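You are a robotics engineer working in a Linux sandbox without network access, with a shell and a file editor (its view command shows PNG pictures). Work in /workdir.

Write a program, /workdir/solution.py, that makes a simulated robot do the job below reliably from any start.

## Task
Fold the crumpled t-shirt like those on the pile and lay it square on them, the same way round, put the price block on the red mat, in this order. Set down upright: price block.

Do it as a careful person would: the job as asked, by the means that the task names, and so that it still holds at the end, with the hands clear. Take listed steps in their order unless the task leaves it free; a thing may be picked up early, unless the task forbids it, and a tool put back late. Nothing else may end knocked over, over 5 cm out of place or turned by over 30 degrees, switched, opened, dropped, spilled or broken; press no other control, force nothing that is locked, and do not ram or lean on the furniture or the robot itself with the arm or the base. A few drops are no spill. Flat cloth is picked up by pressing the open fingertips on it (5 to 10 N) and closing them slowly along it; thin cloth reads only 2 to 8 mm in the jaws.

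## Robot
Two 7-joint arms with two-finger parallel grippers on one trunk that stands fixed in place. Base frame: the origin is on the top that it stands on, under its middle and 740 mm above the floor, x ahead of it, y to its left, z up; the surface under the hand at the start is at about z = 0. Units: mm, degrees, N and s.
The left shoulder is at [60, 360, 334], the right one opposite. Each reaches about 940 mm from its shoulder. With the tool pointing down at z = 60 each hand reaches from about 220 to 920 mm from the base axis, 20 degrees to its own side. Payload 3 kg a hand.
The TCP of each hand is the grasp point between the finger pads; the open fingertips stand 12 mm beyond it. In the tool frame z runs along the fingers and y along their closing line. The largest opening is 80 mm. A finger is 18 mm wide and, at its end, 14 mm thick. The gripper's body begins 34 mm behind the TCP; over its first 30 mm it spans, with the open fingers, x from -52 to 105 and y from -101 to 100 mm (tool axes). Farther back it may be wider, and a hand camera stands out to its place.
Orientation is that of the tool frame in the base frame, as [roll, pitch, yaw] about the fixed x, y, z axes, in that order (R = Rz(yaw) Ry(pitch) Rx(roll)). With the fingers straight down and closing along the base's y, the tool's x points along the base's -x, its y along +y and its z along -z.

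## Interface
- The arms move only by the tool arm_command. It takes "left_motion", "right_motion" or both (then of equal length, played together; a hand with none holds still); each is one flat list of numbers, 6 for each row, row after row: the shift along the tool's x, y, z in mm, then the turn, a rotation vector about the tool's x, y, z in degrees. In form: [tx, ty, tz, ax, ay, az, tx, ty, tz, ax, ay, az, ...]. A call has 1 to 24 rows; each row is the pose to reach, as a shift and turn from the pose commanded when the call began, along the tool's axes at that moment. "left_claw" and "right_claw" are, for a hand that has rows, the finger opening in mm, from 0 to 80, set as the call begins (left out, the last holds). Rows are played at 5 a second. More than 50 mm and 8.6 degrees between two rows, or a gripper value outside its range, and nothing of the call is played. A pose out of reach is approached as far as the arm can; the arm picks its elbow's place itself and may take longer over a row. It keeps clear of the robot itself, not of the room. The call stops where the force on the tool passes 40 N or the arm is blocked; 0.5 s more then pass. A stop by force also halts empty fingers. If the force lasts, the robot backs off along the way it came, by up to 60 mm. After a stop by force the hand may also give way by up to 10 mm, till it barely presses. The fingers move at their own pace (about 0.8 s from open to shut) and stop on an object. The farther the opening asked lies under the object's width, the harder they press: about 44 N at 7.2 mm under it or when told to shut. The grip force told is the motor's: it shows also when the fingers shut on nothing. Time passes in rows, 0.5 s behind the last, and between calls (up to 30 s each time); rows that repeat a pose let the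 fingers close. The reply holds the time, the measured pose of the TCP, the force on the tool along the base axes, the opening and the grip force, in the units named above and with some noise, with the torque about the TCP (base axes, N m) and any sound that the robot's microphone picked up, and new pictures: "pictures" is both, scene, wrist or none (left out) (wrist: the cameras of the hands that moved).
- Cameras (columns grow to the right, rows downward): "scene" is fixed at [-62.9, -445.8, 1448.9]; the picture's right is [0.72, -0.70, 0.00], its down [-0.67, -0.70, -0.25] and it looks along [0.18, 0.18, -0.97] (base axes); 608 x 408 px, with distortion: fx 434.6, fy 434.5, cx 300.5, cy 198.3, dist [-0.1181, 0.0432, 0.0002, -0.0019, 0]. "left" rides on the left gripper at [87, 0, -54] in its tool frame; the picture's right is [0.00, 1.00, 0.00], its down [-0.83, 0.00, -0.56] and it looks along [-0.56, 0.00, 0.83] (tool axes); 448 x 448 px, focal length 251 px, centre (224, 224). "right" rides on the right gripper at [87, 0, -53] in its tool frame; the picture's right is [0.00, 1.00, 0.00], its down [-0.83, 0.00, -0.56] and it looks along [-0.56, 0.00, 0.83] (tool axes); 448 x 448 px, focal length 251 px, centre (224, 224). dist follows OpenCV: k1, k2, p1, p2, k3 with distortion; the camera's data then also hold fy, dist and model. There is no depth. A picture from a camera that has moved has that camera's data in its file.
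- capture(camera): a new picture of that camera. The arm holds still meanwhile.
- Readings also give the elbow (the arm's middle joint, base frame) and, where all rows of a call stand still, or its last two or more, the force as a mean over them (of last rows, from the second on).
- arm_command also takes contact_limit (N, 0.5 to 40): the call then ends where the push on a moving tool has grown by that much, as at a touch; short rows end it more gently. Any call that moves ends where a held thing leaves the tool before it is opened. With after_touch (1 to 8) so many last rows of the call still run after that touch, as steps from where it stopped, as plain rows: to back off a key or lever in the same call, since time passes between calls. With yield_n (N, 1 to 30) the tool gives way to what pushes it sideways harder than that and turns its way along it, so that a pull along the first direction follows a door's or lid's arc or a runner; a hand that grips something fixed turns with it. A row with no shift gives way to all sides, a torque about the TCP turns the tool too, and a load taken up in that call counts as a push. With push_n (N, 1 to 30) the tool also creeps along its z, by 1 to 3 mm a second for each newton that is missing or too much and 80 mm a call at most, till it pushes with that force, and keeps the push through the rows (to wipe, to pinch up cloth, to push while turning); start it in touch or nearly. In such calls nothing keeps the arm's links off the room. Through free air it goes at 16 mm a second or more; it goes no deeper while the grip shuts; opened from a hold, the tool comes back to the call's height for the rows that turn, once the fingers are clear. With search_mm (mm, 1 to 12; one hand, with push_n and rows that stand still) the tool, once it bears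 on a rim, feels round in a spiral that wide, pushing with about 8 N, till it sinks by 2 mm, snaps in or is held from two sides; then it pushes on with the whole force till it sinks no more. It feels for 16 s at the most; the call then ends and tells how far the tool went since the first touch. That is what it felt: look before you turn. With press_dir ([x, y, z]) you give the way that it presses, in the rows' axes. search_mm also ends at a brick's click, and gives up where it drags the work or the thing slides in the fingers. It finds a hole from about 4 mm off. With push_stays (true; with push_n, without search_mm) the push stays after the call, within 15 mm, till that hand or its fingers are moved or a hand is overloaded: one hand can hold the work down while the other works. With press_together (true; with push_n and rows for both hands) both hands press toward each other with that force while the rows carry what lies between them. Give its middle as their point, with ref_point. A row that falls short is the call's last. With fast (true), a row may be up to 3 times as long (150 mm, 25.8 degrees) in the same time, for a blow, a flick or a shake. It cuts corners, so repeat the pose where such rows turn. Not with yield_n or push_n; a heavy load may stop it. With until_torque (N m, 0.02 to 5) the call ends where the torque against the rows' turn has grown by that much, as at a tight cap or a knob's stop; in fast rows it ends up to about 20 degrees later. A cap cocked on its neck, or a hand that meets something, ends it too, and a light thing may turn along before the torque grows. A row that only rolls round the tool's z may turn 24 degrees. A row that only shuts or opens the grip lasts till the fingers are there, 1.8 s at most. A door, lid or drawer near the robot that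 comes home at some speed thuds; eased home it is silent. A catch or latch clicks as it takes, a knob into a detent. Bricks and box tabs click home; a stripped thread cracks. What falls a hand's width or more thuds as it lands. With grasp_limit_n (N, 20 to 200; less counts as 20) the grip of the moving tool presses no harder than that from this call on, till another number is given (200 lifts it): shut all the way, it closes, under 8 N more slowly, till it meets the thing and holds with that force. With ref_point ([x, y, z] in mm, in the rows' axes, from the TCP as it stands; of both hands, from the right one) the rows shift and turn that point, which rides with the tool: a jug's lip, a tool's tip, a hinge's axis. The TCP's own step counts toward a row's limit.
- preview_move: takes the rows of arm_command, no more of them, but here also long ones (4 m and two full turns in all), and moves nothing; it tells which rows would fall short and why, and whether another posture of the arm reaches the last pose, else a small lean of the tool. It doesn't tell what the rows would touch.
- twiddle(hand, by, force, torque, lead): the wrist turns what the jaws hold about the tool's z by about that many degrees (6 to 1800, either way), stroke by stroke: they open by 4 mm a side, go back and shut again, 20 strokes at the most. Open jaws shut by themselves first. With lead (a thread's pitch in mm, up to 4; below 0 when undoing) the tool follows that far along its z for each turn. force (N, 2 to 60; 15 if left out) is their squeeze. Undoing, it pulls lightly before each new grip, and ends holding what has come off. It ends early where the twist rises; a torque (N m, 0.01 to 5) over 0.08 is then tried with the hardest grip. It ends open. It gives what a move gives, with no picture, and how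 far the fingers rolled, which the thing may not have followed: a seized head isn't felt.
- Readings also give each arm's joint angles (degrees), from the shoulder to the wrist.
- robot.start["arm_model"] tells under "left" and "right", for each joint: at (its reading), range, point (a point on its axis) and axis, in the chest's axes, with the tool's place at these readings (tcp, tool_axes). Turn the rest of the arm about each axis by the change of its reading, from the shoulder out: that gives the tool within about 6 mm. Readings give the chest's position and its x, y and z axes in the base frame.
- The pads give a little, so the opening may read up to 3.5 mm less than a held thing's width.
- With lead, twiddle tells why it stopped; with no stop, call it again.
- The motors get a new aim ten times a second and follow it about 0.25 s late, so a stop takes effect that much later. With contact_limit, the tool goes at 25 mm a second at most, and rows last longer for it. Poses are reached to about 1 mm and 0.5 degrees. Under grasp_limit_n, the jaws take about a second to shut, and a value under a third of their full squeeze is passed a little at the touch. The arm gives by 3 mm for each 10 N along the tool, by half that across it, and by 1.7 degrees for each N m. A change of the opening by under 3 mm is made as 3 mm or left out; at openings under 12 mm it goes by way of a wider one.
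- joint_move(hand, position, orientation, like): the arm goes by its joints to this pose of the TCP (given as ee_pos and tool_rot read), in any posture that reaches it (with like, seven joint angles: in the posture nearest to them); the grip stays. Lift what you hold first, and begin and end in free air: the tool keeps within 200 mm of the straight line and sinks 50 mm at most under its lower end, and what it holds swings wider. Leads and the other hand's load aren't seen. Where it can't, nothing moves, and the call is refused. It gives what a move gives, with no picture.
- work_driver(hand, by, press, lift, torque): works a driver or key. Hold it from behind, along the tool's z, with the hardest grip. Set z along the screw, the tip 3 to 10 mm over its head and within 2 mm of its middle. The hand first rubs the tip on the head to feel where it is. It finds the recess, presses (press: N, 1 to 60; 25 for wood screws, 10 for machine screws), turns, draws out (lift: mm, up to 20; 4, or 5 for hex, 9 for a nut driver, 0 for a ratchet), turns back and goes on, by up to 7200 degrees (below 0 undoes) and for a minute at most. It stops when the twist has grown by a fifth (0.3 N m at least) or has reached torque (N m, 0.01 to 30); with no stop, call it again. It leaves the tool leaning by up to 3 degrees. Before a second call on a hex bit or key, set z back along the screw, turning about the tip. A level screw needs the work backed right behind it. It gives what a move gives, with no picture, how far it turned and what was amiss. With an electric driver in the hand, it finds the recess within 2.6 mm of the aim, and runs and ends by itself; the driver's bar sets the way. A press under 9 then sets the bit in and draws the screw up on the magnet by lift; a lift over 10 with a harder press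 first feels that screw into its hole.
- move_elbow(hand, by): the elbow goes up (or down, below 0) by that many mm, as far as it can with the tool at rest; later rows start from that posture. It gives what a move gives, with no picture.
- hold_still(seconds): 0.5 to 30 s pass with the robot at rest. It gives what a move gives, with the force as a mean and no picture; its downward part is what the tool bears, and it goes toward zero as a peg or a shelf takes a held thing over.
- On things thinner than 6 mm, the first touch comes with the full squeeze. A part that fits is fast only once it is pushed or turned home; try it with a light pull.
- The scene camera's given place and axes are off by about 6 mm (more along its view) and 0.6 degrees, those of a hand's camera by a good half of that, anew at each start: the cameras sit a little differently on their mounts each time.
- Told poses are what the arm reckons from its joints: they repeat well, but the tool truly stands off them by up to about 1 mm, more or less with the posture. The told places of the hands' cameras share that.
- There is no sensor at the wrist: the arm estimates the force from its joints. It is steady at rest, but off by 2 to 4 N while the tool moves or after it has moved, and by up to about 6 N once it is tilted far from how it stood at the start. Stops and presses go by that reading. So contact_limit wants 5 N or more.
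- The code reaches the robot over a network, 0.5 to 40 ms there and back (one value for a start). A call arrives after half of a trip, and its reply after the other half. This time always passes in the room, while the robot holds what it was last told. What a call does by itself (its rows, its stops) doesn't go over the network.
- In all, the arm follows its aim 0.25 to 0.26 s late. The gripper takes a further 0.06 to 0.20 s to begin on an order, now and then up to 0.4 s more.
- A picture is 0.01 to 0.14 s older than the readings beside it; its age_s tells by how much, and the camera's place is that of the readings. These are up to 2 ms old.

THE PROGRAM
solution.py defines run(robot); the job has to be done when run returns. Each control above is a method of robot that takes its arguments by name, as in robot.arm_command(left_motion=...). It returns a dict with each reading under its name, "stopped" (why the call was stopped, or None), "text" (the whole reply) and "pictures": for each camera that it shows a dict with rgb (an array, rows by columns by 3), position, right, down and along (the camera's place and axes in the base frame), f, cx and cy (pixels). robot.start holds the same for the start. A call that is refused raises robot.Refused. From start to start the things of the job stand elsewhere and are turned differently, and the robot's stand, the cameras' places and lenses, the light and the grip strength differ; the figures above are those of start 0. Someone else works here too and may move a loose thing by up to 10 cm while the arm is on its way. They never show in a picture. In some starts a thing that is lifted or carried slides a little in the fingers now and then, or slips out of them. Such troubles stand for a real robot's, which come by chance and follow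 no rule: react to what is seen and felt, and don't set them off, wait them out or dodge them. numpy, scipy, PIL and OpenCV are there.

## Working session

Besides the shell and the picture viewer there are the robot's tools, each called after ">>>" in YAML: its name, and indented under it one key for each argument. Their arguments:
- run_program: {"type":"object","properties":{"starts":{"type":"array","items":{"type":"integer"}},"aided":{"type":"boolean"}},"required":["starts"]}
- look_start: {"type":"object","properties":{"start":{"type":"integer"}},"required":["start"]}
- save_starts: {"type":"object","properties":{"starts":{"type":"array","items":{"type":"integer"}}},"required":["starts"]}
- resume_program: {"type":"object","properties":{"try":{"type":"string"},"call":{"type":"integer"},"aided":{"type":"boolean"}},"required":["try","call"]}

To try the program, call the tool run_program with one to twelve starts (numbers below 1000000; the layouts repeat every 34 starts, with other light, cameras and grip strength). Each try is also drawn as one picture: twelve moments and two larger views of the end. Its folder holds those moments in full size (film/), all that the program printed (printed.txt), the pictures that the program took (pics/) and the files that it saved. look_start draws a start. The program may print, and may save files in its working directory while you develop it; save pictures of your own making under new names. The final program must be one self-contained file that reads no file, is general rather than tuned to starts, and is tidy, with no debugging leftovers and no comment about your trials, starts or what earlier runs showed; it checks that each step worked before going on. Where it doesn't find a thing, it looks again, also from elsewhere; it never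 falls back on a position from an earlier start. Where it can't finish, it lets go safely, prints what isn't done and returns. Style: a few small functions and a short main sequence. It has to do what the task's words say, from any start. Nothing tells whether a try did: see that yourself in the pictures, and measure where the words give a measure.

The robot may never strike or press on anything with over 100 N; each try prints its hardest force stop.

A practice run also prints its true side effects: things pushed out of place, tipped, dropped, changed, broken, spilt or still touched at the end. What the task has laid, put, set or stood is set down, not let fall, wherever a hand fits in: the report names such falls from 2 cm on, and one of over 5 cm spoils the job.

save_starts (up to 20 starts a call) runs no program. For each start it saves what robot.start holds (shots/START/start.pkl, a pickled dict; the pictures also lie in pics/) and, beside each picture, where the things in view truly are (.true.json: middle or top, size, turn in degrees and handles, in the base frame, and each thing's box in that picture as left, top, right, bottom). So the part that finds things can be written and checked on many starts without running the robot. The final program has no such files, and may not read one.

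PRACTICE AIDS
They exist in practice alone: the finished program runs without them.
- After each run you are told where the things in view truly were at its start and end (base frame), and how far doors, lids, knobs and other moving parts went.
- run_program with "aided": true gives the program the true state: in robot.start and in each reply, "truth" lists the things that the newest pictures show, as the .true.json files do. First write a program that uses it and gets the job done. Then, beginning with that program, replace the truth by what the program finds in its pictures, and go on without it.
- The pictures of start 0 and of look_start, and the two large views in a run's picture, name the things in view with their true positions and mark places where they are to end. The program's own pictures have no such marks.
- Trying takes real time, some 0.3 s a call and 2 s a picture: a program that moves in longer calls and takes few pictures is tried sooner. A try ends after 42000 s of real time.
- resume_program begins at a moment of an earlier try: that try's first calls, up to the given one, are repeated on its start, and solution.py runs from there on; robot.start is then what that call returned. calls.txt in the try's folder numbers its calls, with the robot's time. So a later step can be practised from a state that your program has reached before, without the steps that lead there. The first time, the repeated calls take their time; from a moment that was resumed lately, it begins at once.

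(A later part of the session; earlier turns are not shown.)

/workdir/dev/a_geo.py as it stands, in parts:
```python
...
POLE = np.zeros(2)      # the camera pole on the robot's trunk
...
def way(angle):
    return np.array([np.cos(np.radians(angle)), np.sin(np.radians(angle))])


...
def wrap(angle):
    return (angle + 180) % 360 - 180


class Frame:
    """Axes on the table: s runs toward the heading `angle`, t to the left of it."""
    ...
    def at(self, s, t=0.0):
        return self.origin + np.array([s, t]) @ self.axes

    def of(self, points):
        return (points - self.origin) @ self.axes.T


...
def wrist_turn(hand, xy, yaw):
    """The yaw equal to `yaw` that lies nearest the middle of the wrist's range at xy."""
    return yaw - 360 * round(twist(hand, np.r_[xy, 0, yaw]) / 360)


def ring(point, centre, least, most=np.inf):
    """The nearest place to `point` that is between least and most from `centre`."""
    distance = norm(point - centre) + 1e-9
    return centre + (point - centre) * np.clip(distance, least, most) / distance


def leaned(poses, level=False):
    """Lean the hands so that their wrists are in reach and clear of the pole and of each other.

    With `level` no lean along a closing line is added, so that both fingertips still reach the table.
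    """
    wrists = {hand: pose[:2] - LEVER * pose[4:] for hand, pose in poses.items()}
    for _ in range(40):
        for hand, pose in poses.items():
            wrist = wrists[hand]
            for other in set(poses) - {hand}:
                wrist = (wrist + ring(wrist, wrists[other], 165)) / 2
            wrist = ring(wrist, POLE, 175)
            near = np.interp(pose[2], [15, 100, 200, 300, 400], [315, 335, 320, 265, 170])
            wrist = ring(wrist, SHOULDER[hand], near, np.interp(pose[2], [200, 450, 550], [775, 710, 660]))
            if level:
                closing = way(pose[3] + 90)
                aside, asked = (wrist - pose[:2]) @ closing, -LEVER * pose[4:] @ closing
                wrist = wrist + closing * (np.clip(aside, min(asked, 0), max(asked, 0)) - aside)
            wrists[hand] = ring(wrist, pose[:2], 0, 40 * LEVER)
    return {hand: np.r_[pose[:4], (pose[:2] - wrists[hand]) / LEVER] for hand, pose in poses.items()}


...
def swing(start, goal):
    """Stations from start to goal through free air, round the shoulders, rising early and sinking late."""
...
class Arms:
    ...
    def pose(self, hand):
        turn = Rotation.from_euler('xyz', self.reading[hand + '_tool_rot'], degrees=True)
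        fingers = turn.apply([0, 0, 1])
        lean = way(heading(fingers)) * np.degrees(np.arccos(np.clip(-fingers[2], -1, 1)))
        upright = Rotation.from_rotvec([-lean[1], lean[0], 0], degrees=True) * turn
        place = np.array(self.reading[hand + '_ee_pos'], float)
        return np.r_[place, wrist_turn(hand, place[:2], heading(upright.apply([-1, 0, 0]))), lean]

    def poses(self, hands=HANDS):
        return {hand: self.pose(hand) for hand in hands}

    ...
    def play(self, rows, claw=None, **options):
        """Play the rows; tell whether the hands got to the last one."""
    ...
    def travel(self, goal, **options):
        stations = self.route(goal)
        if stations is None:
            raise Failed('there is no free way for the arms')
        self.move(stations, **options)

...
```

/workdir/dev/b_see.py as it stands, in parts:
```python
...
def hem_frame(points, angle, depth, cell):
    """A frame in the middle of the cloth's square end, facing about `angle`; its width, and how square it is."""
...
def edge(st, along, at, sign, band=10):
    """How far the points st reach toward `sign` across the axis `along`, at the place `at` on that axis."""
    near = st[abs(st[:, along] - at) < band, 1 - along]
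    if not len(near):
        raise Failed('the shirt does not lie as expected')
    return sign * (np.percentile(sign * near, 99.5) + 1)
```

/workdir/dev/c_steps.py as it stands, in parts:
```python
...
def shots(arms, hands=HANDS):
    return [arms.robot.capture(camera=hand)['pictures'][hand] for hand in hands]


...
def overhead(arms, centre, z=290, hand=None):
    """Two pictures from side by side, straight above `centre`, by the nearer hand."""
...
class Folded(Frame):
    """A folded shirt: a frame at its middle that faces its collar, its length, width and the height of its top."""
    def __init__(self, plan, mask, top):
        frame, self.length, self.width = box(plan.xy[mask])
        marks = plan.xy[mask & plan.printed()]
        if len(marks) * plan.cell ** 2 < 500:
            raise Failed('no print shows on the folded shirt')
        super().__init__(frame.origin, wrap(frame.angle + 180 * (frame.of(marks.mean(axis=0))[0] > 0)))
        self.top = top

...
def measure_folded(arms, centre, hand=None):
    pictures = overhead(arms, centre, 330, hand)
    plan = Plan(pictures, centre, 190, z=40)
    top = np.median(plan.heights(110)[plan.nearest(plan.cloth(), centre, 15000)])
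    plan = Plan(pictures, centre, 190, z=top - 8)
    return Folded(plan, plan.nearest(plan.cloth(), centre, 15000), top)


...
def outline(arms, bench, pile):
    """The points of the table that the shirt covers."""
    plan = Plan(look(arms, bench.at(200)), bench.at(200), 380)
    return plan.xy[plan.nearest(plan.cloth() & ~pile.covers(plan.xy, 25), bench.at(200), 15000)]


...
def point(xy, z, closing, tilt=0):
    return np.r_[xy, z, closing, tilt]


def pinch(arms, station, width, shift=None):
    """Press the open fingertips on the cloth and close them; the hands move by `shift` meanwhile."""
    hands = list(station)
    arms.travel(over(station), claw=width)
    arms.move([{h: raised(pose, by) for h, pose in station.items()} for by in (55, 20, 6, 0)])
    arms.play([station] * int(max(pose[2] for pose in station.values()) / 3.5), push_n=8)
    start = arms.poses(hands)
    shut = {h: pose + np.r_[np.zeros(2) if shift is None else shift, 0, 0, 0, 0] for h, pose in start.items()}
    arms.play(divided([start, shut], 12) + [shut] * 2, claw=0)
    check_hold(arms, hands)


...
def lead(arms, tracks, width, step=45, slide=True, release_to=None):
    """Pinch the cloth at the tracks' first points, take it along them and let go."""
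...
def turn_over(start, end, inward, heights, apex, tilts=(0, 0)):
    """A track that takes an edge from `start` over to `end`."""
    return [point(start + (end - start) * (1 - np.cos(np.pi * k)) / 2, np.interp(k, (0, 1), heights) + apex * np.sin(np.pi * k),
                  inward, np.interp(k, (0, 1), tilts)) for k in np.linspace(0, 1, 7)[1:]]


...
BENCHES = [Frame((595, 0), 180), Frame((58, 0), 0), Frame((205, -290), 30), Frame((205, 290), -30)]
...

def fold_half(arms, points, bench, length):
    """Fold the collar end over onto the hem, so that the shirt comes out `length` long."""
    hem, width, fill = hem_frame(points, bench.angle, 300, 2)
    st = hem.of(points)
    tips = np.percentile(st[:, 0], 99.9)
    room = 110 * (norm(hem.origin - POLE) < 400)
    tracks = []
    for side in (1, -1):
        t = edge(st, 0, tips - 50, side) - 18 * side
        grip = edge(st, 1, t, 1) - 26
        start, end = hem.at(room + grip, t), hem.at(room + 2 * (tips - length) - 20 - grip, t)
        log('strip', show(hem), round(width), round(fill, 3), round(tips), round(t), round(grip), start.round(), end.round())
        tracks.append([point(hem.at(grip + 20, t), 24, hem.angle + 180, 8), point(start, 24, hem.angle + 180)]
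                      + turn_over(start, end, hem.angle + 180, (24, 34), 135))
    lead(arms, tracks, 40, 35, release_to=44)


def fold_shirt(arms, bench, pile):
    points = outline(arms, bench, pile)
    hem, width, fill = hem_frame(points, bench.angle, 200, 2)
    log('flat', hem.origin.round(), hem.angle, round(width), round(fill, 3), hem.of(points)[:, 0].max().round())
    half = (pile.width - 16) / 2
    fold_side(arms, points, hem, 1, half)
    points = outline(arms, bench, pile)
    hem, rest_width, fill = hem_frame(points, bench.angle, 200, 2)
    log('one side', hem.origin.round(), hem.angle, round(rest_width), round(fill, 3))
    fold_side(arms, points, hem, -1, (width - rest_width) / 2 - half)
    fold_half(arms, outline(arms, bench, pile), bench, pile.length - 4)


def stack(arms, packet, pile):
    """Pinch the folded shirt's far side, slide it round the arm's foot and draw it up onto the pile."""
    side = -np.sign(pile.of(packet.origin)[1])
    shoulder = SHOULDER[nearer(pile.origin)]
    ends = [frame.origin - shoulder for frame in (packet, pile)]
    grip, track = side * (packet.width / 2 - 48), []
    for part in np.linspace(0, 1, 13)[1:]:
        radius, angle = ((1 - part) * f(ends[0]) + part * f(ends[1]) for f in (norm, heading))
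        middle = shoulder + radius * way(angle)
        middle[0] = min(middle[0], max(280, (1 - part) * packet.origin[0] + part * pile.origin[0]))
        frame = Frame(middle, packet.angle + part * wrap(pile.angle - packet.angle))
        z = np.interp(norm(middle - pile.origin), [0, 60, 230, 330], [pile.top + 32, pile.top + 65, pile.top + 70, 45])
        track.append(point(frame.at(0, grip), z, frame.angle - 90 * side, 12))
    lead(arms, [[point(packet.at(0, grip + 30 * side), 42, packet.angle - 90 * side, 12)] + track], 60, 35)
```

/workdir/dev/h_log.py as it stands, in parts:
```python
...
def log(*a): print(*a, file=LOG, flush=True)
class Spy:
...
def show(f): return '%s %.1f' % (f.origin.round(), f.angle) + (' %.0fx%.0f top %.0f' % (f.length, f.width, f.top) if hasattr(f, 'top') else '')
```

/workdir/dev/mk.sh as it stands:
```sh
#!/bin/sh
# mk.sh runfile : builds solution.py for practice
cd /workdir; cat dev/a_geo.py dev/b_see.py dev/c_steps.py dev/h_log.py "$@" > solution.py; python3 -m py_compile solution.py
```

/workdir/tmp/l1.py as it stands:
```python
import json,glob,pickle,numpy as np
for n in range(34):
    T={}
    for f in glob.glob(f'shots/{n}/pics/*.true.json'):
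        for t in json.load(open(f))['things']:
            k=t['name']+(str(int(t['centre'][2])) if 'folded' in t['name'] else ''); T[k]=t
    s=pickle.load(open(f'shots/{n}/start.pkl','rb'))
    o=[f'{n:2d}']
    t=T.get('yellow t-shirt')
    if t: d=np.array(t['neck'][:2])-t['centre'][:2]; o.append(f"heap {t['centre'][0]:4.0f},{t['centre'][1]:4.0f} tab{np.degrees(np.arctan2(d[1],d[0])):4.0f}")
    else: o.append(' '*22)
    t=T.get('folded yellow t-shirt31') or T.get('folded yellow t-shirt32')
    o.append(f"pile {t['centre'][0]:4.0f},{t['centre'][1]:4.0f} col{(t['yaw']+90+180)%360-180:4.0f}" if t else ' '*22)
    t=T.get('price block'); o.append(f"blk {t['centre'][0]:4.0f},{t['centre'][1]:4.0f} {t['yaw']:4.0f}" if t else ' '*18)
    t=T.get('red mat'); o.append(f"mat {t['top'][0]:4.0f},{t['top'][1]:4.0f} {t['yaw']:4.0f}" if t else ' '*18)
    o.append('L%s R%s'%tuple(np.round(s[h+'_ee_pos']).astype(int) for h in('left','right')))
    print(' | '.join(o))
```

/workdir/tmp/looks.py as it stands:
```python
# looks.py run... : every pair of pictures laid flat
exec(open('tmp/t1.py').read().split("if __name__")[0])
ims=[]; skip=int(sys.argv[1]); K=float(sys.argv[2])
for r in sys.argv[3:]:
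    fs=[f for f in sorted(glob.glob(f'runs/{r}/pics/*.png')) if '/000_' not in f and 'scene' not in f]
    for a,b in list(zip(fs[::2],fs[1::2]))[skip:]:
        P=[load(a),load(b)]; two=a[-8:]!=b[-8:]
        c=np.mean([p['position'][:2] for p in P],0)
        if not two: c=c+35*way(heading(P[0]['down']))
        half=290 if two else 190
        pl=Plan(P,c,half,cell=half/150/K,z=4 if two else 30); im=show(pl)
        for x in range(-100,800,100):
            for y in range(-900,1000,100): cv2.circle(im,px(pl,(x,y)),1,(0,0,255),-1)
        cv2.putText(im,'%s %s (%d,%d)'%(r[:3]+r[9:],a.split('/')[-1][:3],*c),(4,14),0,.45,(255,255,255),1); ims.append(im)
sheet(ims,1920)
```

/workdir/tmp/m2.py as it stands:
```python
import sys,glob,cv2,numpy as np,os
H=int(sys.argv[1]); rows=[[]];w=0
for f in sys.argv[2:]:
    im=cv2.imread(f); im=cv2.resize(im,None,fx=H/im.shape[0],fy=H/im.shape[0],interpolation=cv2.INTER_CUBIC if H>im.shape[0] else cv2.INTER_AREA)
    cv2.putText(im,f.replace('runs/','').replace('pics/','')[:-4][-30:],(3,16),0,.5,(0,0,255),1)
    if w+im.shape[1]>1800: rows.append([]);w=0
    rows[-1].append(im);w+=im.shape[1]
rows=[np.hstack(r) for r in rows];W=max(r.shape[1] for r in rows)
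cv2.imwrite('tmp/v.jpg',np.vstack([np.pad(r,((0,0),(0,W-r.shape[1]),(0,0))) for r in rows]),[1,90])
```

View /workdir/start0/pics/000_scene.png

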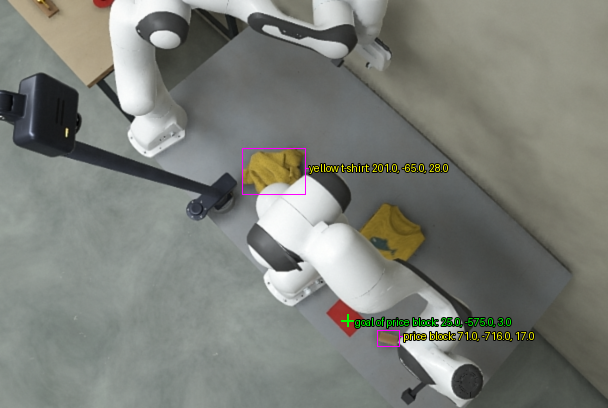

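```bash
cd /workdir; ls runs/013_start14/pics | tr '\n' ' '; python3 tmp/looks.py 0 1.55 013_start14; grep -v '^    ' runs/013_start14/log.txt | cut -c1-200 | sed -n '1,200p' | tail -75
```

```text
000_left.json 000_left.png 000_right.json 000_right.png 000_scene.json 000_scene.png 004_left.json 004_left.png 005_right.json 005_right.png 008_left.json 008_left.png 009_right.json 009_right.png 013_right.json 013_right.png 016_right.json 016_right.png 020_right.json 020_right.png 023_right.json 023_right.png 036_right.json 036_right.png 039_right.json 039_right.png 057_left.json 057_left.png 058_right.json 058_right.png 074_left.json 074_left.png 075_right.json 075_right.png 089_left.json 089_left.png 090_right.json 090_right.png 103_left.json 103_left.png 104_right.json 104_right.png 118_left.json 118_left.png 119_right.json 119_right.png 122_right.json 122_right.png 125_right.json 125_right.png 138_right.json 138_right.png 141_right.json 141_right.png 145_right.json 145_right.png 148_right.json 148_right.png 38 arm 18  t=45.8 real=266  l[340 109 122] F[0 1 0] o59.9 r[ 342 -100  120] F[ 0  2 -1] o59.9
39 arm 5  t=47.3 real=285  l[340 110  20] F[-1  0  0] o59.9 r[ 341 -101   20] F[ 0  0 -1] o59.9
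40 arm 3 push_n t=48.4 real=302  l[340 110  15] F[0 0 3] o59.9 r[ 342 -100   15] F[1 1 1] o59.9
41 arm 3  t=50.1 real=330  l[340 109  15] F[1 1 4] o2.7 r[ 342 -100   15] F[1 1 2] o3.0
42 arm 14  t=53.4 real=371  l[471 235 330] F[-1  0  0] o2.4 r[ 469 -234  331] F[ 0  1 -1] o3.0
43 arm 6 contact_limit t=55.7 real=393 stopped in row 5 (left hand): the force on the tool changed by as much l[470 269 329] F[-1 -3  0] o2.4 r[ 469 -268  330] F[ 0  4 -1] o3.0
44 arm 11  t=58.9 real=427  l[280 222  59] F[ 0  0 -1] o2.4 r[ 281 -223   60] F[ 0  1 -2] o3.0
45 arm 5  t=61.3 real=444  l[279 222 160] F[ 0  0 -2] o60.2 r[ 281 -222  160] F[ 1  0 -1] o59.9
47 arm 8  t=63.4 real=448  l[396 149 401] F[-1  2 -1] o60.2 r[ 394 -149  400] F[ 0  0 -1] o59.9
48 shot left [([[449, 174, 2], [447, -143, 2], [293, -227, 1], [289, 236, 7]], [276.0, 0.0, 6.0], 0.53, 36.0)]
49 shot right [([[449, 174, 2], [447, -143, 2], [293, -227, 1], [289, 236, 7]], [276.0, 0.0, 6.0], 0.53, 36.0)]
hem [458.  10.] 179.0 318 0.968
52 arm 8  t=66.6 real=454  l[455 151 119] F[0 0 0] o34.3 r[ 450 -132  119] F[2 0 0] o34.0
53 arm 4  t=67.9 real=462  l[454 152  20] F[-1  0  0] o34.3 r[ 448 -130   21] F[ 0  1 -1] o34.0
54 arm 3 push_n t=69.0 real=475  l[454 151  15] F[-1  0  3] o34.3 r[ 450 -130   14] F[-1 -1 10] o34.3
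55 arm 4  t=70.3 real=491  l[438 151  15] F[2 1 1] o1.9 r[ 434 -131   15] F[2 1 4] o2.2
56 arm 18  t=75.6 real=555  l[126 141 429] F[ 0  1 -2] o1.9 r[ 124 -141  428] F[ 0 -1 -1] o1.9
57 arm 16  t=80.0 real=607  l[570 144  27] F[-1  1 -1] o1.9 r[ 570 -143   25] F[ 0  1 -1] o1.9
58 arm 5  t=82.1 real=619  l[570 144 128] F[-1  0 -1] o33.8 r[ 569 -143  126] F[ 0  1 -2] o34.0
60 arm 10  t=84.6 real=624  l[396 149 400] F[ 3  0 -1] o33.8 r[ 395 -151  400] F[ 1  0 -1] o34.0
61 shot left [([[576, 161, 4], [574, -158, 10], [271, -175, 1], [255, 171, 7]], [155.0, -10.0, 2.0], 0.93, 31.0)]
62 shot right [([[576, 161, 4], [574, -158, 10], [271, -175, 1], [255, 171, 7]], [155.0, -10.0, 2.0], 0.93, 31.0)]
flat [581.  -4.] 180.0 324 0.993 436.0
  grip 42 139 84
  grip 350 169 84
65 arm 16  t=88.8 real=633  l[ 230 -189  118] F[1 2 1] o36.7 r[ 539 -161  121] F[-1  0  0] o37.0
66 arm 4  t=90.1 real=643  l[ 232 -191   22] F[0 1 2] o36.7 r[ 539 -161   22] F[ 1  1 -1] o37.0
67 arm 3 push_n t=91.2 real=657  l[ 231 -191   19] F[0 1 2] o36.7 r[ 540 -161   15] F[0 0 4] o36.7
68 arm 4  t=92.5 real=677  l[ 231 -173   19] F[ 0 -2  1] o4.1 r[ 539 -144   15] F[-2 -1  3] o2.4
69 arm 12  t=95.4 real=722  l[231 -16  28] F[0 0 0] o4.1 r[538 -45  26] F[ 0  0 -1] o2.4
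70 arm 5  t=97.3 real=745  l[232 -16 128] F[ 0 -1 -2] o30.0 r[539 -46 125] F[ 0  1 -2] o30.5
72 arm 16  t=101.1 real=751  l[396 149 400] F[-1 -1 -1] o30.0 r[ 396 -149  401] F[ 0  0 -2] o30.5
73 shot left [([[576, 161, 4], [562, -36, 18], [269, -26, 12], [255, 171, 7]], [156.0, -12.0, 2.0], 0.72, 40.0)]
74 shot right [([[576, 161, 4], [562, -36, 18], [269, -26, 12], [255, 171, 7]], [156.0, -12.0, 2.0], 0.72, 40.0)]
one side [583.  31.] 180.5 255 0.986
  grip 42 -102 -50
  grip 314 -147 -50
77 arm 15  t=107.7 real=765  l[542 153 122] F[0 0 0] o36.2 r[265 194 122] F[ 1  0 -1] o36.5
78 arm 5  t=109.2 real=776  l[539 150  21] F[1 0 0] o36.2 r[269 194  21] F[0 0 0] o36.5
79 arm 3 push_n t=110.3 real=792  l[542 151  15] F[0 1 2] o35.9 r[268 193  17] F[2 0 7] o36.7
80 arm 4  t=111.7 real=817  l[541 133  15] F[0 3 2] o2.4 r[267 176  17] F[0 2 7] o3.0
81 arm 12  t=114.6 real=859  l[541  39  26] F[ 0  0 -2] o2.4 r[270  -9  25] F[0 2 0] o3.0
82 arm 5  t=116.3 real=885  l[542  40 126] F[ 0  0 -2] o30.2 r[270  -9 124] F[ 1  1 -1] o30.0
84 arm 12  t=119.6 real=893  l[396 150 400] F[ 1  0 -2] o30.2 r[ 396 -150  400] F[ 0  1 -1] o30.0
85 shot left [([[571, 31, 12], [563, -30, 18], [270, -37, 13], [271, 20, 17]], [158.0, -13.0, 2.0], 0.5, 37.0)]
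86 shot right [([[571, 31, 12], [563, -30, 18], [270, -37, 13], [271, 20, 17]], [158.0, -13.0, 2.0], 0.5, 37.0)]
strip [584.   0.] 181.0 181 0.966 430 111
89 arm 10  t=123.1 real=903  l[180  67 126] F[-1  0 -1] o60.2 r[184 -72 126] F[ 0  1 -1] o59.9
90 arm 6  t=126.6 real=917  l[181  66  25] F[0 0 1] o60.2 r[183 -72  25] F[ 0  0 -1] o59.9
91 arm 4 push_n t=127.9 real=935  l[180  67  21] F[0 0 1] o60.2 r[183 -72  18] F[0 1 0] o59.9
92 arm 5  t=130.3 real=978  l[210  68  22] F[0 0 1] o4.9 r[213 -71  19] F[0 1 2] o7.3
93 arm 13  t=133.7 real=1046  l[472  71  41] F[0 0 1] o4.9 r[474 -66  42] F[ 0  1 -1] o7.0
94 arm 5  t=135.7 real=1079  l[472  71 141] F[-1  0 -3] o43.7 r[474 -67 141] F[ 0  1 -1] o44.0
96 arm 8  t=138.6 real=1099  l[395 149 400] F[ 2  0 -1] o43.7 r[ 396 -150  400] F[ 1  1 -1] o44.0
97 shot left [([[572, 30, 12], [563, -28, 18], [477, -39, 12], [484, 33, 15]], [456.0, -11.0, 36.0], 0.25, 70.0)]
98 shot right [([[572, 30, 12], [563, -28, 18], [477, -39, 12], [484, 33, 15]], [456.0, -11.0, 36.0], 0.25, 70.0)]
100 arm 13  t=142.6 real=1106  l[331 639 481] F[ 0  0 -2] o43.7 r[526 -30 330] F[-1  0 -1] o44.0
101 shot right [([[572, 30, 12], [563, -28, 18], [477, -39, 12], [484, 33, 15]], [456.0, -11.0, 36.0], 0.25, 70.0)]
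103 arm 4  t=144.7 real=1111  l[329 641 481] F[ 1  0 -2] o43.7 r[498  48 330] F[ 0  0 -1] o44.0
104 shot right [([[572, 30, 12], [563, -28, 18], [477, -39, 12], [484, 33, 15]], [456.0, -11.0, 36.0], 0.25, 70.0)]
packet [474.   2.] 0.0 208x180 top 28
107 arm 8  t=147.8 real=1118  l[329 640 480] F[ 0  1 -2] o59.7 r[475 -70 142] F[-1  1 -2] o59.9
108 arm 4  t=149.1 real=1128  l[329 640 480] F[ 0  1 -2] o59.7 r[473 -70  41] F[0 0 0] o59.9
109 arm 7 push_n t=151.0 real=1157  l[329 640 480] F[ 0  1 -2] o59.7 r[474 -68  28] F[0 1 0] o59.9
110 arm 5  t=152.5 real=1185  l[329 640 480] F[ 0  1 -2] o59.7 r[474 -38  28] F[0 0 3] o6.8
111 arm 23  t=157.8 real=1284  l[329 640 479] F[ 0  1 -2] o59.7 r[ 342 -584   64] F[0 3 1] o7.0
112 arm 5  t=160.1 real=1322  l[330 640 479] F[-1  1 -3] o59.7 r[ 342 -584  164] F[ 1  1 -2] o59.7
114 arm 8  t=162.2 real=1329  l[330 640 480] F[-1  1 -3] o59.7 r[ 347 -598  330] F[ 0  1 -1] o59.7
115 shot right [([[407, -304, 13], [446, -348, 18], [418, -458, 51], [387, -463, 57]], [336.0, -536.0, 73.0], 0.33, 114.0)]
117 arm 4  t=163.8 real=1332  l[330 640 480] F[-1  1 -2] o59.7 r[ 405 -538  330] F[-1  0 -1] o59.7
118 shot right [([[407, -304, 13], [446, -348, 18], [418, -458, 51], [387, -463, 57]], [336.0, -536.0, 73.0], 0.33, 114.0)]
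120 arm 12  t=167.0 real=1337  l[330 640 480] F[-1  0 -2] o59.7 r[  82 -733  199] F[1 1 0] o59.7
121 shot right [([[407, -304, 13], [446, -348, 18], [418, -458, 51], [387, -463, 57]], [336.0, -536.0, 73.0], 0.33, 114.0)]
123 arm 4  t=168.5 real=1341  l[330 640 480] F[-1  0 -2] o59.7 r[ 161 -720  200] F[-1  1 -1] o59.7
124 shot right [([[407, -304, 13], [446, -348, 18], [418, -458, 51], [387, -463, 57]], [336.0, -536.0, 73.0], 0.33, 114.0)]
```

View /workdir/tmp/v.jpg

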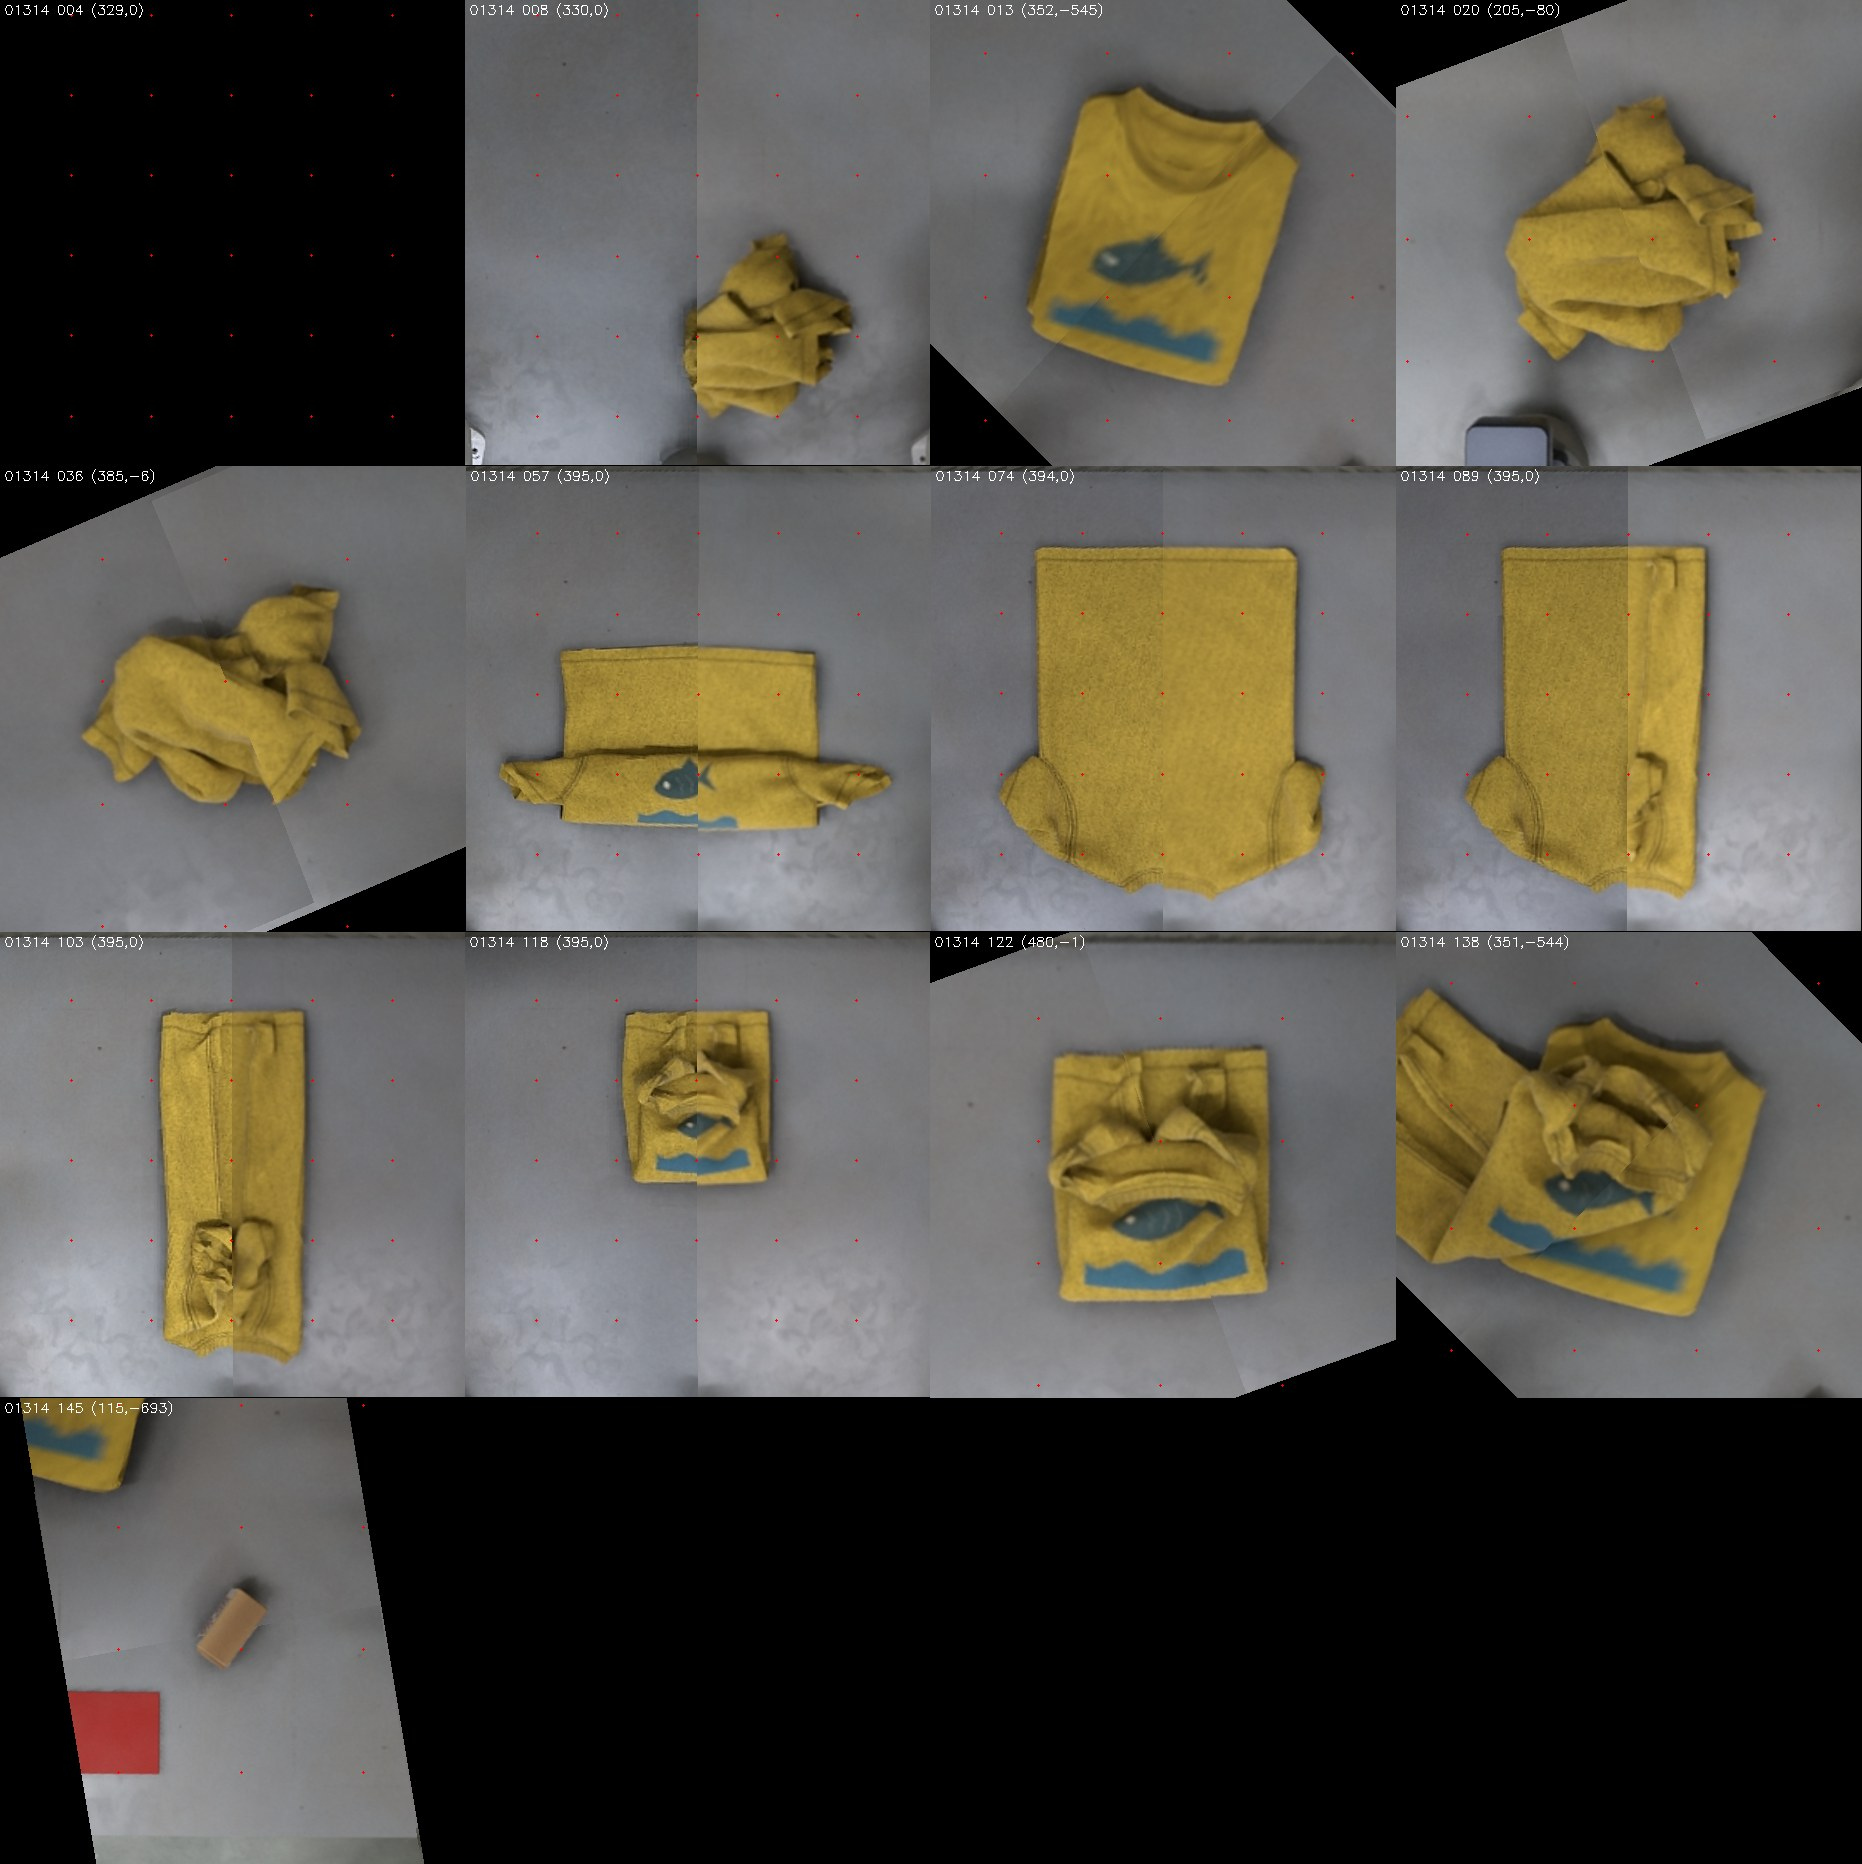

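```bash
cd /workdir; python3 tmp/l1.py | cut -c1-170; cat runs/013_start14/printed.txt | head -20; tail -5 runs/014_start14/calls.txt | cut -c1-200; head -3 runs/014_start14/calls.txt | cut -c1-200; wc -l runs/014_start14/calls.txt
```

```text
 0 | heap  201, -65 tab   2 |                        | blk   71,-716  -60 | mat   25,-575  -90 | L[557 -60 356] R[  70 -780  300]
 1 | heap  180, -62 tab -16 |                        | blk   25,-738 -172 | mat   25,-575  -90 | L[544 -36 347] R[  69 -780  335]
 2 | heap  143,  95 tab-169 | pile   61, 572 col 167 | blk  382, 768   27 | mat  375, 575   90 | L[ 69 780 270] R[553  90 335]
 3 | heap  166,-113 tab -27 |                        | blk  132,-719 -151 | mat   25,-575  -90 | L[553 -90 340] R[  69 -779  323]
 4 | heap  188, -71 tab  -6 | pile  250,-614 col  22 | blk   10,-755  105 | mat   25,-575  -90 | L[570 -98 295] R[ 193 -758  286]
 5 | heap  196,  23 tab-174 | pile  158, 601 col-157 | blk  390, 743  -70 | mat  375, 575   90 | L[192 758 326] R[630  29 279]
 6 | heap  210, -62 tab -21 | pile  248,-493 col   5 | blk   93,-698  -29 | mat   25,-575  -90 | L[534  -3 356] R[  68 -779  240]
 7 | heap  161,  88 tab 175 | pile  145, 568 col 162 | blk  374, 684  -89 | mat  375, 575   90 | L[364 497 266] R[556  65 312]
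 8 | heap  238,-102 tab  -6 | pile  279,-558 col  20 | blk  -21,-793  -71 | mat   25,-575  -90 | L[549 -36 359] R[ 193 -758  319]
 9 | heap  288,-385 tab 151 |                        | blk  453, 296    5 | mat  425, 125   90 | L[610 141 347] R[ 526 -300  302]
10 | heap  282,-309 tab 158 |                        | blk  416, 347  -55 | mat  425, 225   90 | L[594 252 312] R[ 493 -196  344]
11 | heap  213,-135 tab -23 |                        | blk   44,-687   74 | mat   25,-575  -90 | L[554 -76 289] R[  69 -780  348]
12 | heap  315,-203 tab 145 | pile  273, 151 col 173 | blk  436, 358  -60 | mat  425, 225   90 | L[611 230 312] R[ 619 -188  285]
13 | heap  249,-111 tab -21 |                        | blk   45,-767   48 | mat   25,-575  -90 | L[ 511 -100  331] R[  69 -780  332]
14 | heap  204, -81 tab  -1 | pile  352,-546 col -16 | blk  116,-693  145 | mat   25,-575  -90 | L[553 -88 336] R[  69 -780  276]
15 | heap  206, -46 tab  -7 | pile  274,-512 col  13 | blk  -17,-713 -150 | mat   25,-575  -90 | L[ 562 -112  315] R[ 193 -758  266]
16 | heap  181,-131 tab  -3 | pile  235,-560 col  -2 | blk   74,-712 -175 | mat   25,-575  -90 | L[547 -58 294] R[  69 -780  278]
17 | heap  266, 122 tab 179 | pile  177, 593 col 148 | blk  326, 787  147 | mat  375, 575   90 | L[ 69 780 261] R[485  22 332]
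18 | heap  228,-106 tab -35 | pile  199,-587 col -32 | blk  -10,-831 -147 | mat   25,-575  -90 | L[542  -8 337] R[ 193 -759  368]
19 | heap  235, -67 tab -14 | pile  349,-563 col -19 | blk  144,-635   40 | mat   25,-575  -90 | L[519 -32 289] R[  69 -780  277]
20 | heap  121, 106 tab 159 | pile   43, 563 col 172 | blk  273, 655  165 | mat  275, 525   90 | L[ 69 780 291] R[556  62 331]
21 | heap  286,  -9 tab 174 | pile  185, 596 col-174 | blk  392, 667  -30 | mat  425, 525   90 | L[325 421 342] R[554  85 296]
22 | heap  247,-140 tab   6 |                        | blk   24,-717 -107 | mat   25,-575  -90 | L[485  -3 260] R[  68 -780  346]
23 | heap  302,-274 tab-176 |                        | blk  456, 343   89 | mat  425, 225   90 | L[569 287 323] R[ 573 -160  295]
24 | heap  170, 127 tab 177 | pile  148, 555 col 178 | blk  386, 724   60 | mat  375, 575   90 | L[356 550 258] R[636  72 281]
25 | heap  299,-268 tab 169 |                        | blk  368, 365 -135 | mat  425, 225   90 | L[595 297 284] R[ 602 -182  318]
26 | heap  209,-124 tab   4 |                        | blk   78,-752 -153 | mat   25,-575  -90 | L[485 -21 261] R[  69 -780  368]
27 | heap  168,  60 tab 154 | pile  127, 640 col-169 | blk  345, 818 -127 | mat  325, 575   90 | L[ 70 780 367] R[485  22 276]
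28 | heap  185, 102 tab 179 | pile  170, 565 col 156 | blk  407, 815  102 | mat  375, 575   90 | L[369 530 341] R[575  79 345]
29 | heap  221, -32 tab   5 | pile  283,-537 col  21 | blk   65,-742   76 | mat   25,-575  -90 | L[556 -14 302] R[  69 -780  281]
30 | heap  211, -80 tab -25 | pile  276,-559 col   8 | blk  139,-735  119 | mat   25,-575  -90 | L[580 -27 311] R[  69 -779  279]
31 | heap  182, 112 tab 161 | pile   68, 590 col-167 | blk  352, 732  -16 | mat  375, 575   90 | L[374 558 329] R[557  58 300]
32 | heap  263, 155 tab-175 | pile  186, 603 col-158 | blk  401, 729   59 | mat  375, 575   90 | L[458 491 355] R[477  92 358]
33 | heap  303,  66 tab 151 | pile  204, 548 col-159 | blk  331, 747   28 | mat  425, 525   90 | L[ 69 780 367] R[558  40 360]
95 130.0 s arm_command
96 130.6 s arm_command
97 130.6 s capture
98 130.6 s capture
99 132.9 s arm_command
1 0.1 s preview_move
2 5.5 s arm_command
3 5.6 s capture
99 runs/014_start14/calls.txt
```

```bash
cd /workdir; python3 - <<'E'
import re
a=open('dev/a_geo.py').read()
a=a.replace("ring(wrist, wrists[other], 165)","ring(wrist, wrists[other], 205)")
open('dev/a_geo.py','w').write(a)
c=open('dev/c_steps.py').read()
i=c.index("def fold_half"); j=c.index("def fold_shirt")
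c=c[:i]+'''def fold_half(arms, points, bench, length):
    """Fold the collar end over onto the hem, so that the shirt comes out `length` long."""
    hem, width, fill = hem_frame(points, bench.angle, 300, 2)
    st = hem.of(points)
    tips = np.percentile(st[:, 0], 99.9)
    room = 110 * (norm(hem.origin - POLE) < 400)
    grip, tracks = tips - 46, []
    for side in (1, -1):
        t = edge(st, 0, tips - 55, side) - 17 * side
        start, end = hem.at(room + grip, t), hem.at(room + 2 * (tips - length) - 20 - grip, t)
        log('strip', show(hem), round(width), round(fill, 3), round(tips), round(t), round(grip), start.round(), end.round())
        tracks.append([point(hem.at(grip + 25, t), 21, hem.angle + 180, 6), point(start, 24, hem.angle + 180)]
                      + turn_over(start, end, hem.angle + 180, (24, 34), 135))
    lead(arms, tracks, 50, 35, release_to=44)


'''+c[j:]
i=c.index("def stack")
c=c[:i]+'''def stack(arms, packet, pile):
    """Pinch the folded shirt's far side, slide it round the arm's foot and draw it up onto the pile."""
    side = -np.sign(pile.of(packet.origin)[1])
    grip, track = side * (packet.width / 2 - 36), []
    total = norm(pile.origin - packet.origin)
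    for part in np.linspace(0, 1, 15)[1:]:
        frame = Frame(packet.origin + part * (pile.origin - packet.origin), packet.angle + min(1, 2 * part) * wrap(pile.angle - packet.angle))
        z = np.interp((1 - part) * total, [0, 70, 190, 300], [pile.top + 28, pile.top + 55, pile.top + 70, 34])
        track.append(point(frame.at(0, grip), z, frame.angle - 90 * side, 0))
    lead(arms, [[point(packet.at(0, grip + 30 * side), 24, packet.angle - 90 * side, 8)] + track], 60, 35, release_to=50)
'''
c=c.replace("arms.play([station] * int(max(pose[2] for pose in station.values()) / 3.5), push_n=8)","arms.play([station] * int(max(pose[2] for pose in station.values()) / 4), push_n=8)")
open('dev/c_steps.py','w').write(c)
E
cat > dev/r2.py <<'E'
def fake_pile(x, y, a):
    p = Folded.__new__(Folded); Frame.__init__(p, (x, y), a); p.length, p.width, p.top = 225, 186, 42; return p
def side_view(arms, hand, at, azim, dist=170, z=110):
    """The hand looks at `at` from the side, toward the heading azim."""
    xy = np.array(at, float) - dist * way(azim)
    try:
        arms.travel({hand: np.r_[xy, z, wrist_turn(hand, xy, azim), 22 * way(azim)]}); shots(arms, [hand])
    except Failed as e: log('no side view', e)
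def run(robot):
    robot = Spy(robot); arms = Arms(robot)
    pile = fake_pile(352, -546, -16); bench = BENCHES[0]
    points = outline(arms, bench, pile)
    mv = arms.move
    def move(stations, step=45, **kw):
        if len(stations) == 7 and step == 35:
            shots(arms); mv(stations[:4], step); shots(arms); mv(stations[4:], step); shots(arms)
        elif len(stations) == 14 and step == 35:
            shots(arms, ['right']); mv(stations[:6], step); shots(arms, ['right'])
            obs = np.r_[480, 20, 190, -100, 30 * way(-100)]
            try: mv(swing(arms.poses(['left']), {'left': obs}))
            except Failed as e: log(e)
            for a, b in ((6, 9), (9, 11), (11, 14)):
                mv(stations[a:b], step); shots(arms)
        else: mv(stations, step, **kw)
    arms.move = move
    fold_half(arms, points, bench, 221)
    packet = measure_folded(arms, np.array([490., 0]), 'right')
    log('packet', show(packet))
    side_view(arms, 'right', packet.at(0, -60), 90)
    stack(arms, packet, pile)
    overhead(arms, pile.origin, 330)
    side_view(arms, 'right', pile.at(0, -60), 74)
E
dev/mk.sh dev/r2.py
```

```text
(no output)
```

>>> resume_program:
  try: "013_start14"
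  call: 86
  aided: true

```text
start 14: the program ran to its end; ended at 183 s after 57 calls; force stops 0; side effects: none; picture: runs/015_start14/film.png
truly, at the start (base frame, mm): yellow t-shirt middle [204.0, -81.0, 28.0], its own corners (two of the hem, then the upper outer ends) [[138.0, -74.0, 2.0], [182.0, -155.0, 2.0], [217.0, -176.0, 1.0], [146.0, -7.0, 1.0]], the middle of its top edge [305.0, -83.0, 2.0], 20% lying open; price block middle [116.0, -693.0, 17.0], turned 145.0 degrees; red mat top [25.0, -575.0, 3.0], turned -90.0 degrees; folded yellow t-shirt middle [352.0, -546.0, 31.0], turned -106.0 degrees
truly, at the end (base frame, mm): yellow t-shirt middle [362.0, -532.0, 54.0], its own corners (two of the hem, then the upper outer ends) [[425.0, -526.0, 50.0], [402.0, -577.0, 51.0], [344.0, -609.0, 56.0], [404.0, -491.0, 51.0]], the middle of its top edge [479.0, -566.0, 36.0], 27% lying open; price block middle [116.0, -693.0, 17.0], turned 145.0 degrees; red mat top [25.0, -575.0, 3.0], turned -90.0 degrees; folded yellow t-shirt middle [348.0, -564.0, 31.0], turned -106.0 degrees; folded yellow t-shirt middle [360.0, -550.0, 10.0], turned -109.0 degrees
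```

```bash
cd /workdir; grep -v '^    ' runs/015_start14/log.txt | grep -v shot | cut -c1-170; python3 tmp/m2.py 360 $(ls runs/015_start14/pics/*.png | tail -n +3)
```

```text
2 arm 4  t=121.0 real=7  l[394 150 399] F[ 1  0 -1] o30.2 r[ 395 -150  400] F[ 1  1 -1] o30.0
strip [584.   0.] 181.0 181 0.967 430 64 384 [201. -70.] [571. -64.]
strip [584.   0.] 181.0 181 0.967 430 -72 384 [199.  66.] [569.  72.]
7 arm 10  t=124.7 real=27  l[174  66 120] F[-1  0 -1] o50.2 r[177 -70 121] F[0 0 0] o50.0
8 arm 8  t=128.7 real=60  l[173  65  21] F[1 0 0] o50.2 r[176 -71  20] F[ 1  1 -1] o50.0
9 arm 5 push_n t=130.2 real=85  l[174  66  16] F[-1  0  7] o50.0 r[177 -70  16] F[-1  1  5] o49.7
10 arm 5  t=131.7 real=142  l[199  66  17] F[-2 -1  7] o3.5 r[201 -70  16] F[-2  0  7] o5.4
13 arm 12  t=134.8 real=231  l[384  69 161] F[ 0 -2 -1] o3.2 r[386 -67 161] F[ 0  1 -1] o3.8
16 arm 9  t=137.3 real=324  l[569  73  35] F[ 0 -1  0] o3.2 r[571 -63  35] F[-1  0  0] o3.8
19 arm 5  t=139.4 real=395  l[569  73 135] F[ 0 -1 -2] o43.7 r[571 -64 134] F[ 0  0 -1] o43.7
21 arm 19  t=144.5 real=422  l[331 640 480] F[-1  1 -1] o43.7 r[535 -27 331] F[0 0 0] o43.7
24 arm 4  t=146.6 real=427  l[328 640 480] F[ 0  1 -2] o43.7 r[509  49 330] F[ 0  2 -1] o43.7
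packet [511.   1.] 1.8 207x180 top 30
27 arm 12  t=150.3 real=435  l[331 640 480] F[-2  1 -1] o43.7 r[ 513 -228  109] F[0 1 0] o43.7
31 arm 12  t=153.4 real=442  l[330 640 480] F[-1  0 -1] o59.7 r[515 -83 124] F[ 0  0 -1] o59.7
32 arm 5  t=154.9 real=468  l[330 640 480] F[-1  1 -1] o59.7 r[514 -82  24] F[ 0  1 -1] o59.7
33 arm 6 push_n t=156.6 real=544  l[329 640 480] F[-1  1 -1] o59.7 r[514 -82  19] F[-2 -2  8] o59.7
34 arm 5  t=158.7 real=643  l[330 640 480] F[-1  1 -1] o59.7 r[514 -51  21] F[-1  2 10] o8.6
36 arm 12  t=161.6 real=732  l[330 640 480] F[-1  1 -1] o59.7 r[ 429 -287   31] F[ 0  0 -1] o7.8
38 arm 19  t=165.9 real=861  l[484  21 189] F[ 0 -2  0] o59.7 r[ 429 -287   31] F[1 0 1] o7.8
39 arm 6  t=167.6 real=902  l[484  21 189] F[ 1 -2  0] o59.7 r[ 394 -403  102] F[ 0  1 -2] o7.8
42 arm 4  t=169.0 real=933  l[484  21 189] F[ 1 -1  0] o59.7 r[ 372 -480  103] F[-1  2 -1] o7.8
45 arm 6  t=170.7 real=979  l[484  21 189] F[ 1 -2  0] o59.7 r[ 337 -597   70] F[0 2 0] o7.8
48 arm 5  t=172.7 real=1024  l[484  21 189] F[ 1 -2  0] o59.7 r[ 337 -598  170] F[ 0  1 -1] o49.7
50 arm 19  t=177.2 real=1033  l[330 639 483] F[ 2 -1 -2] o59.7 r[ 349 -598  330] F[-1  1 -1] o49.7
53 arm 4  t=178.5 real=1037  l[331 640 479] F[ 1 -1 -1] o59.7 r[ 404 -541  329] F[-1  0 -1] o49.7
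56 arm 20  t=183.2 real=1046  l[330 640 480] F[ 0 -1 -1] o59.7 r[ 290 -766  109] F[1 1 0] o49.7
```

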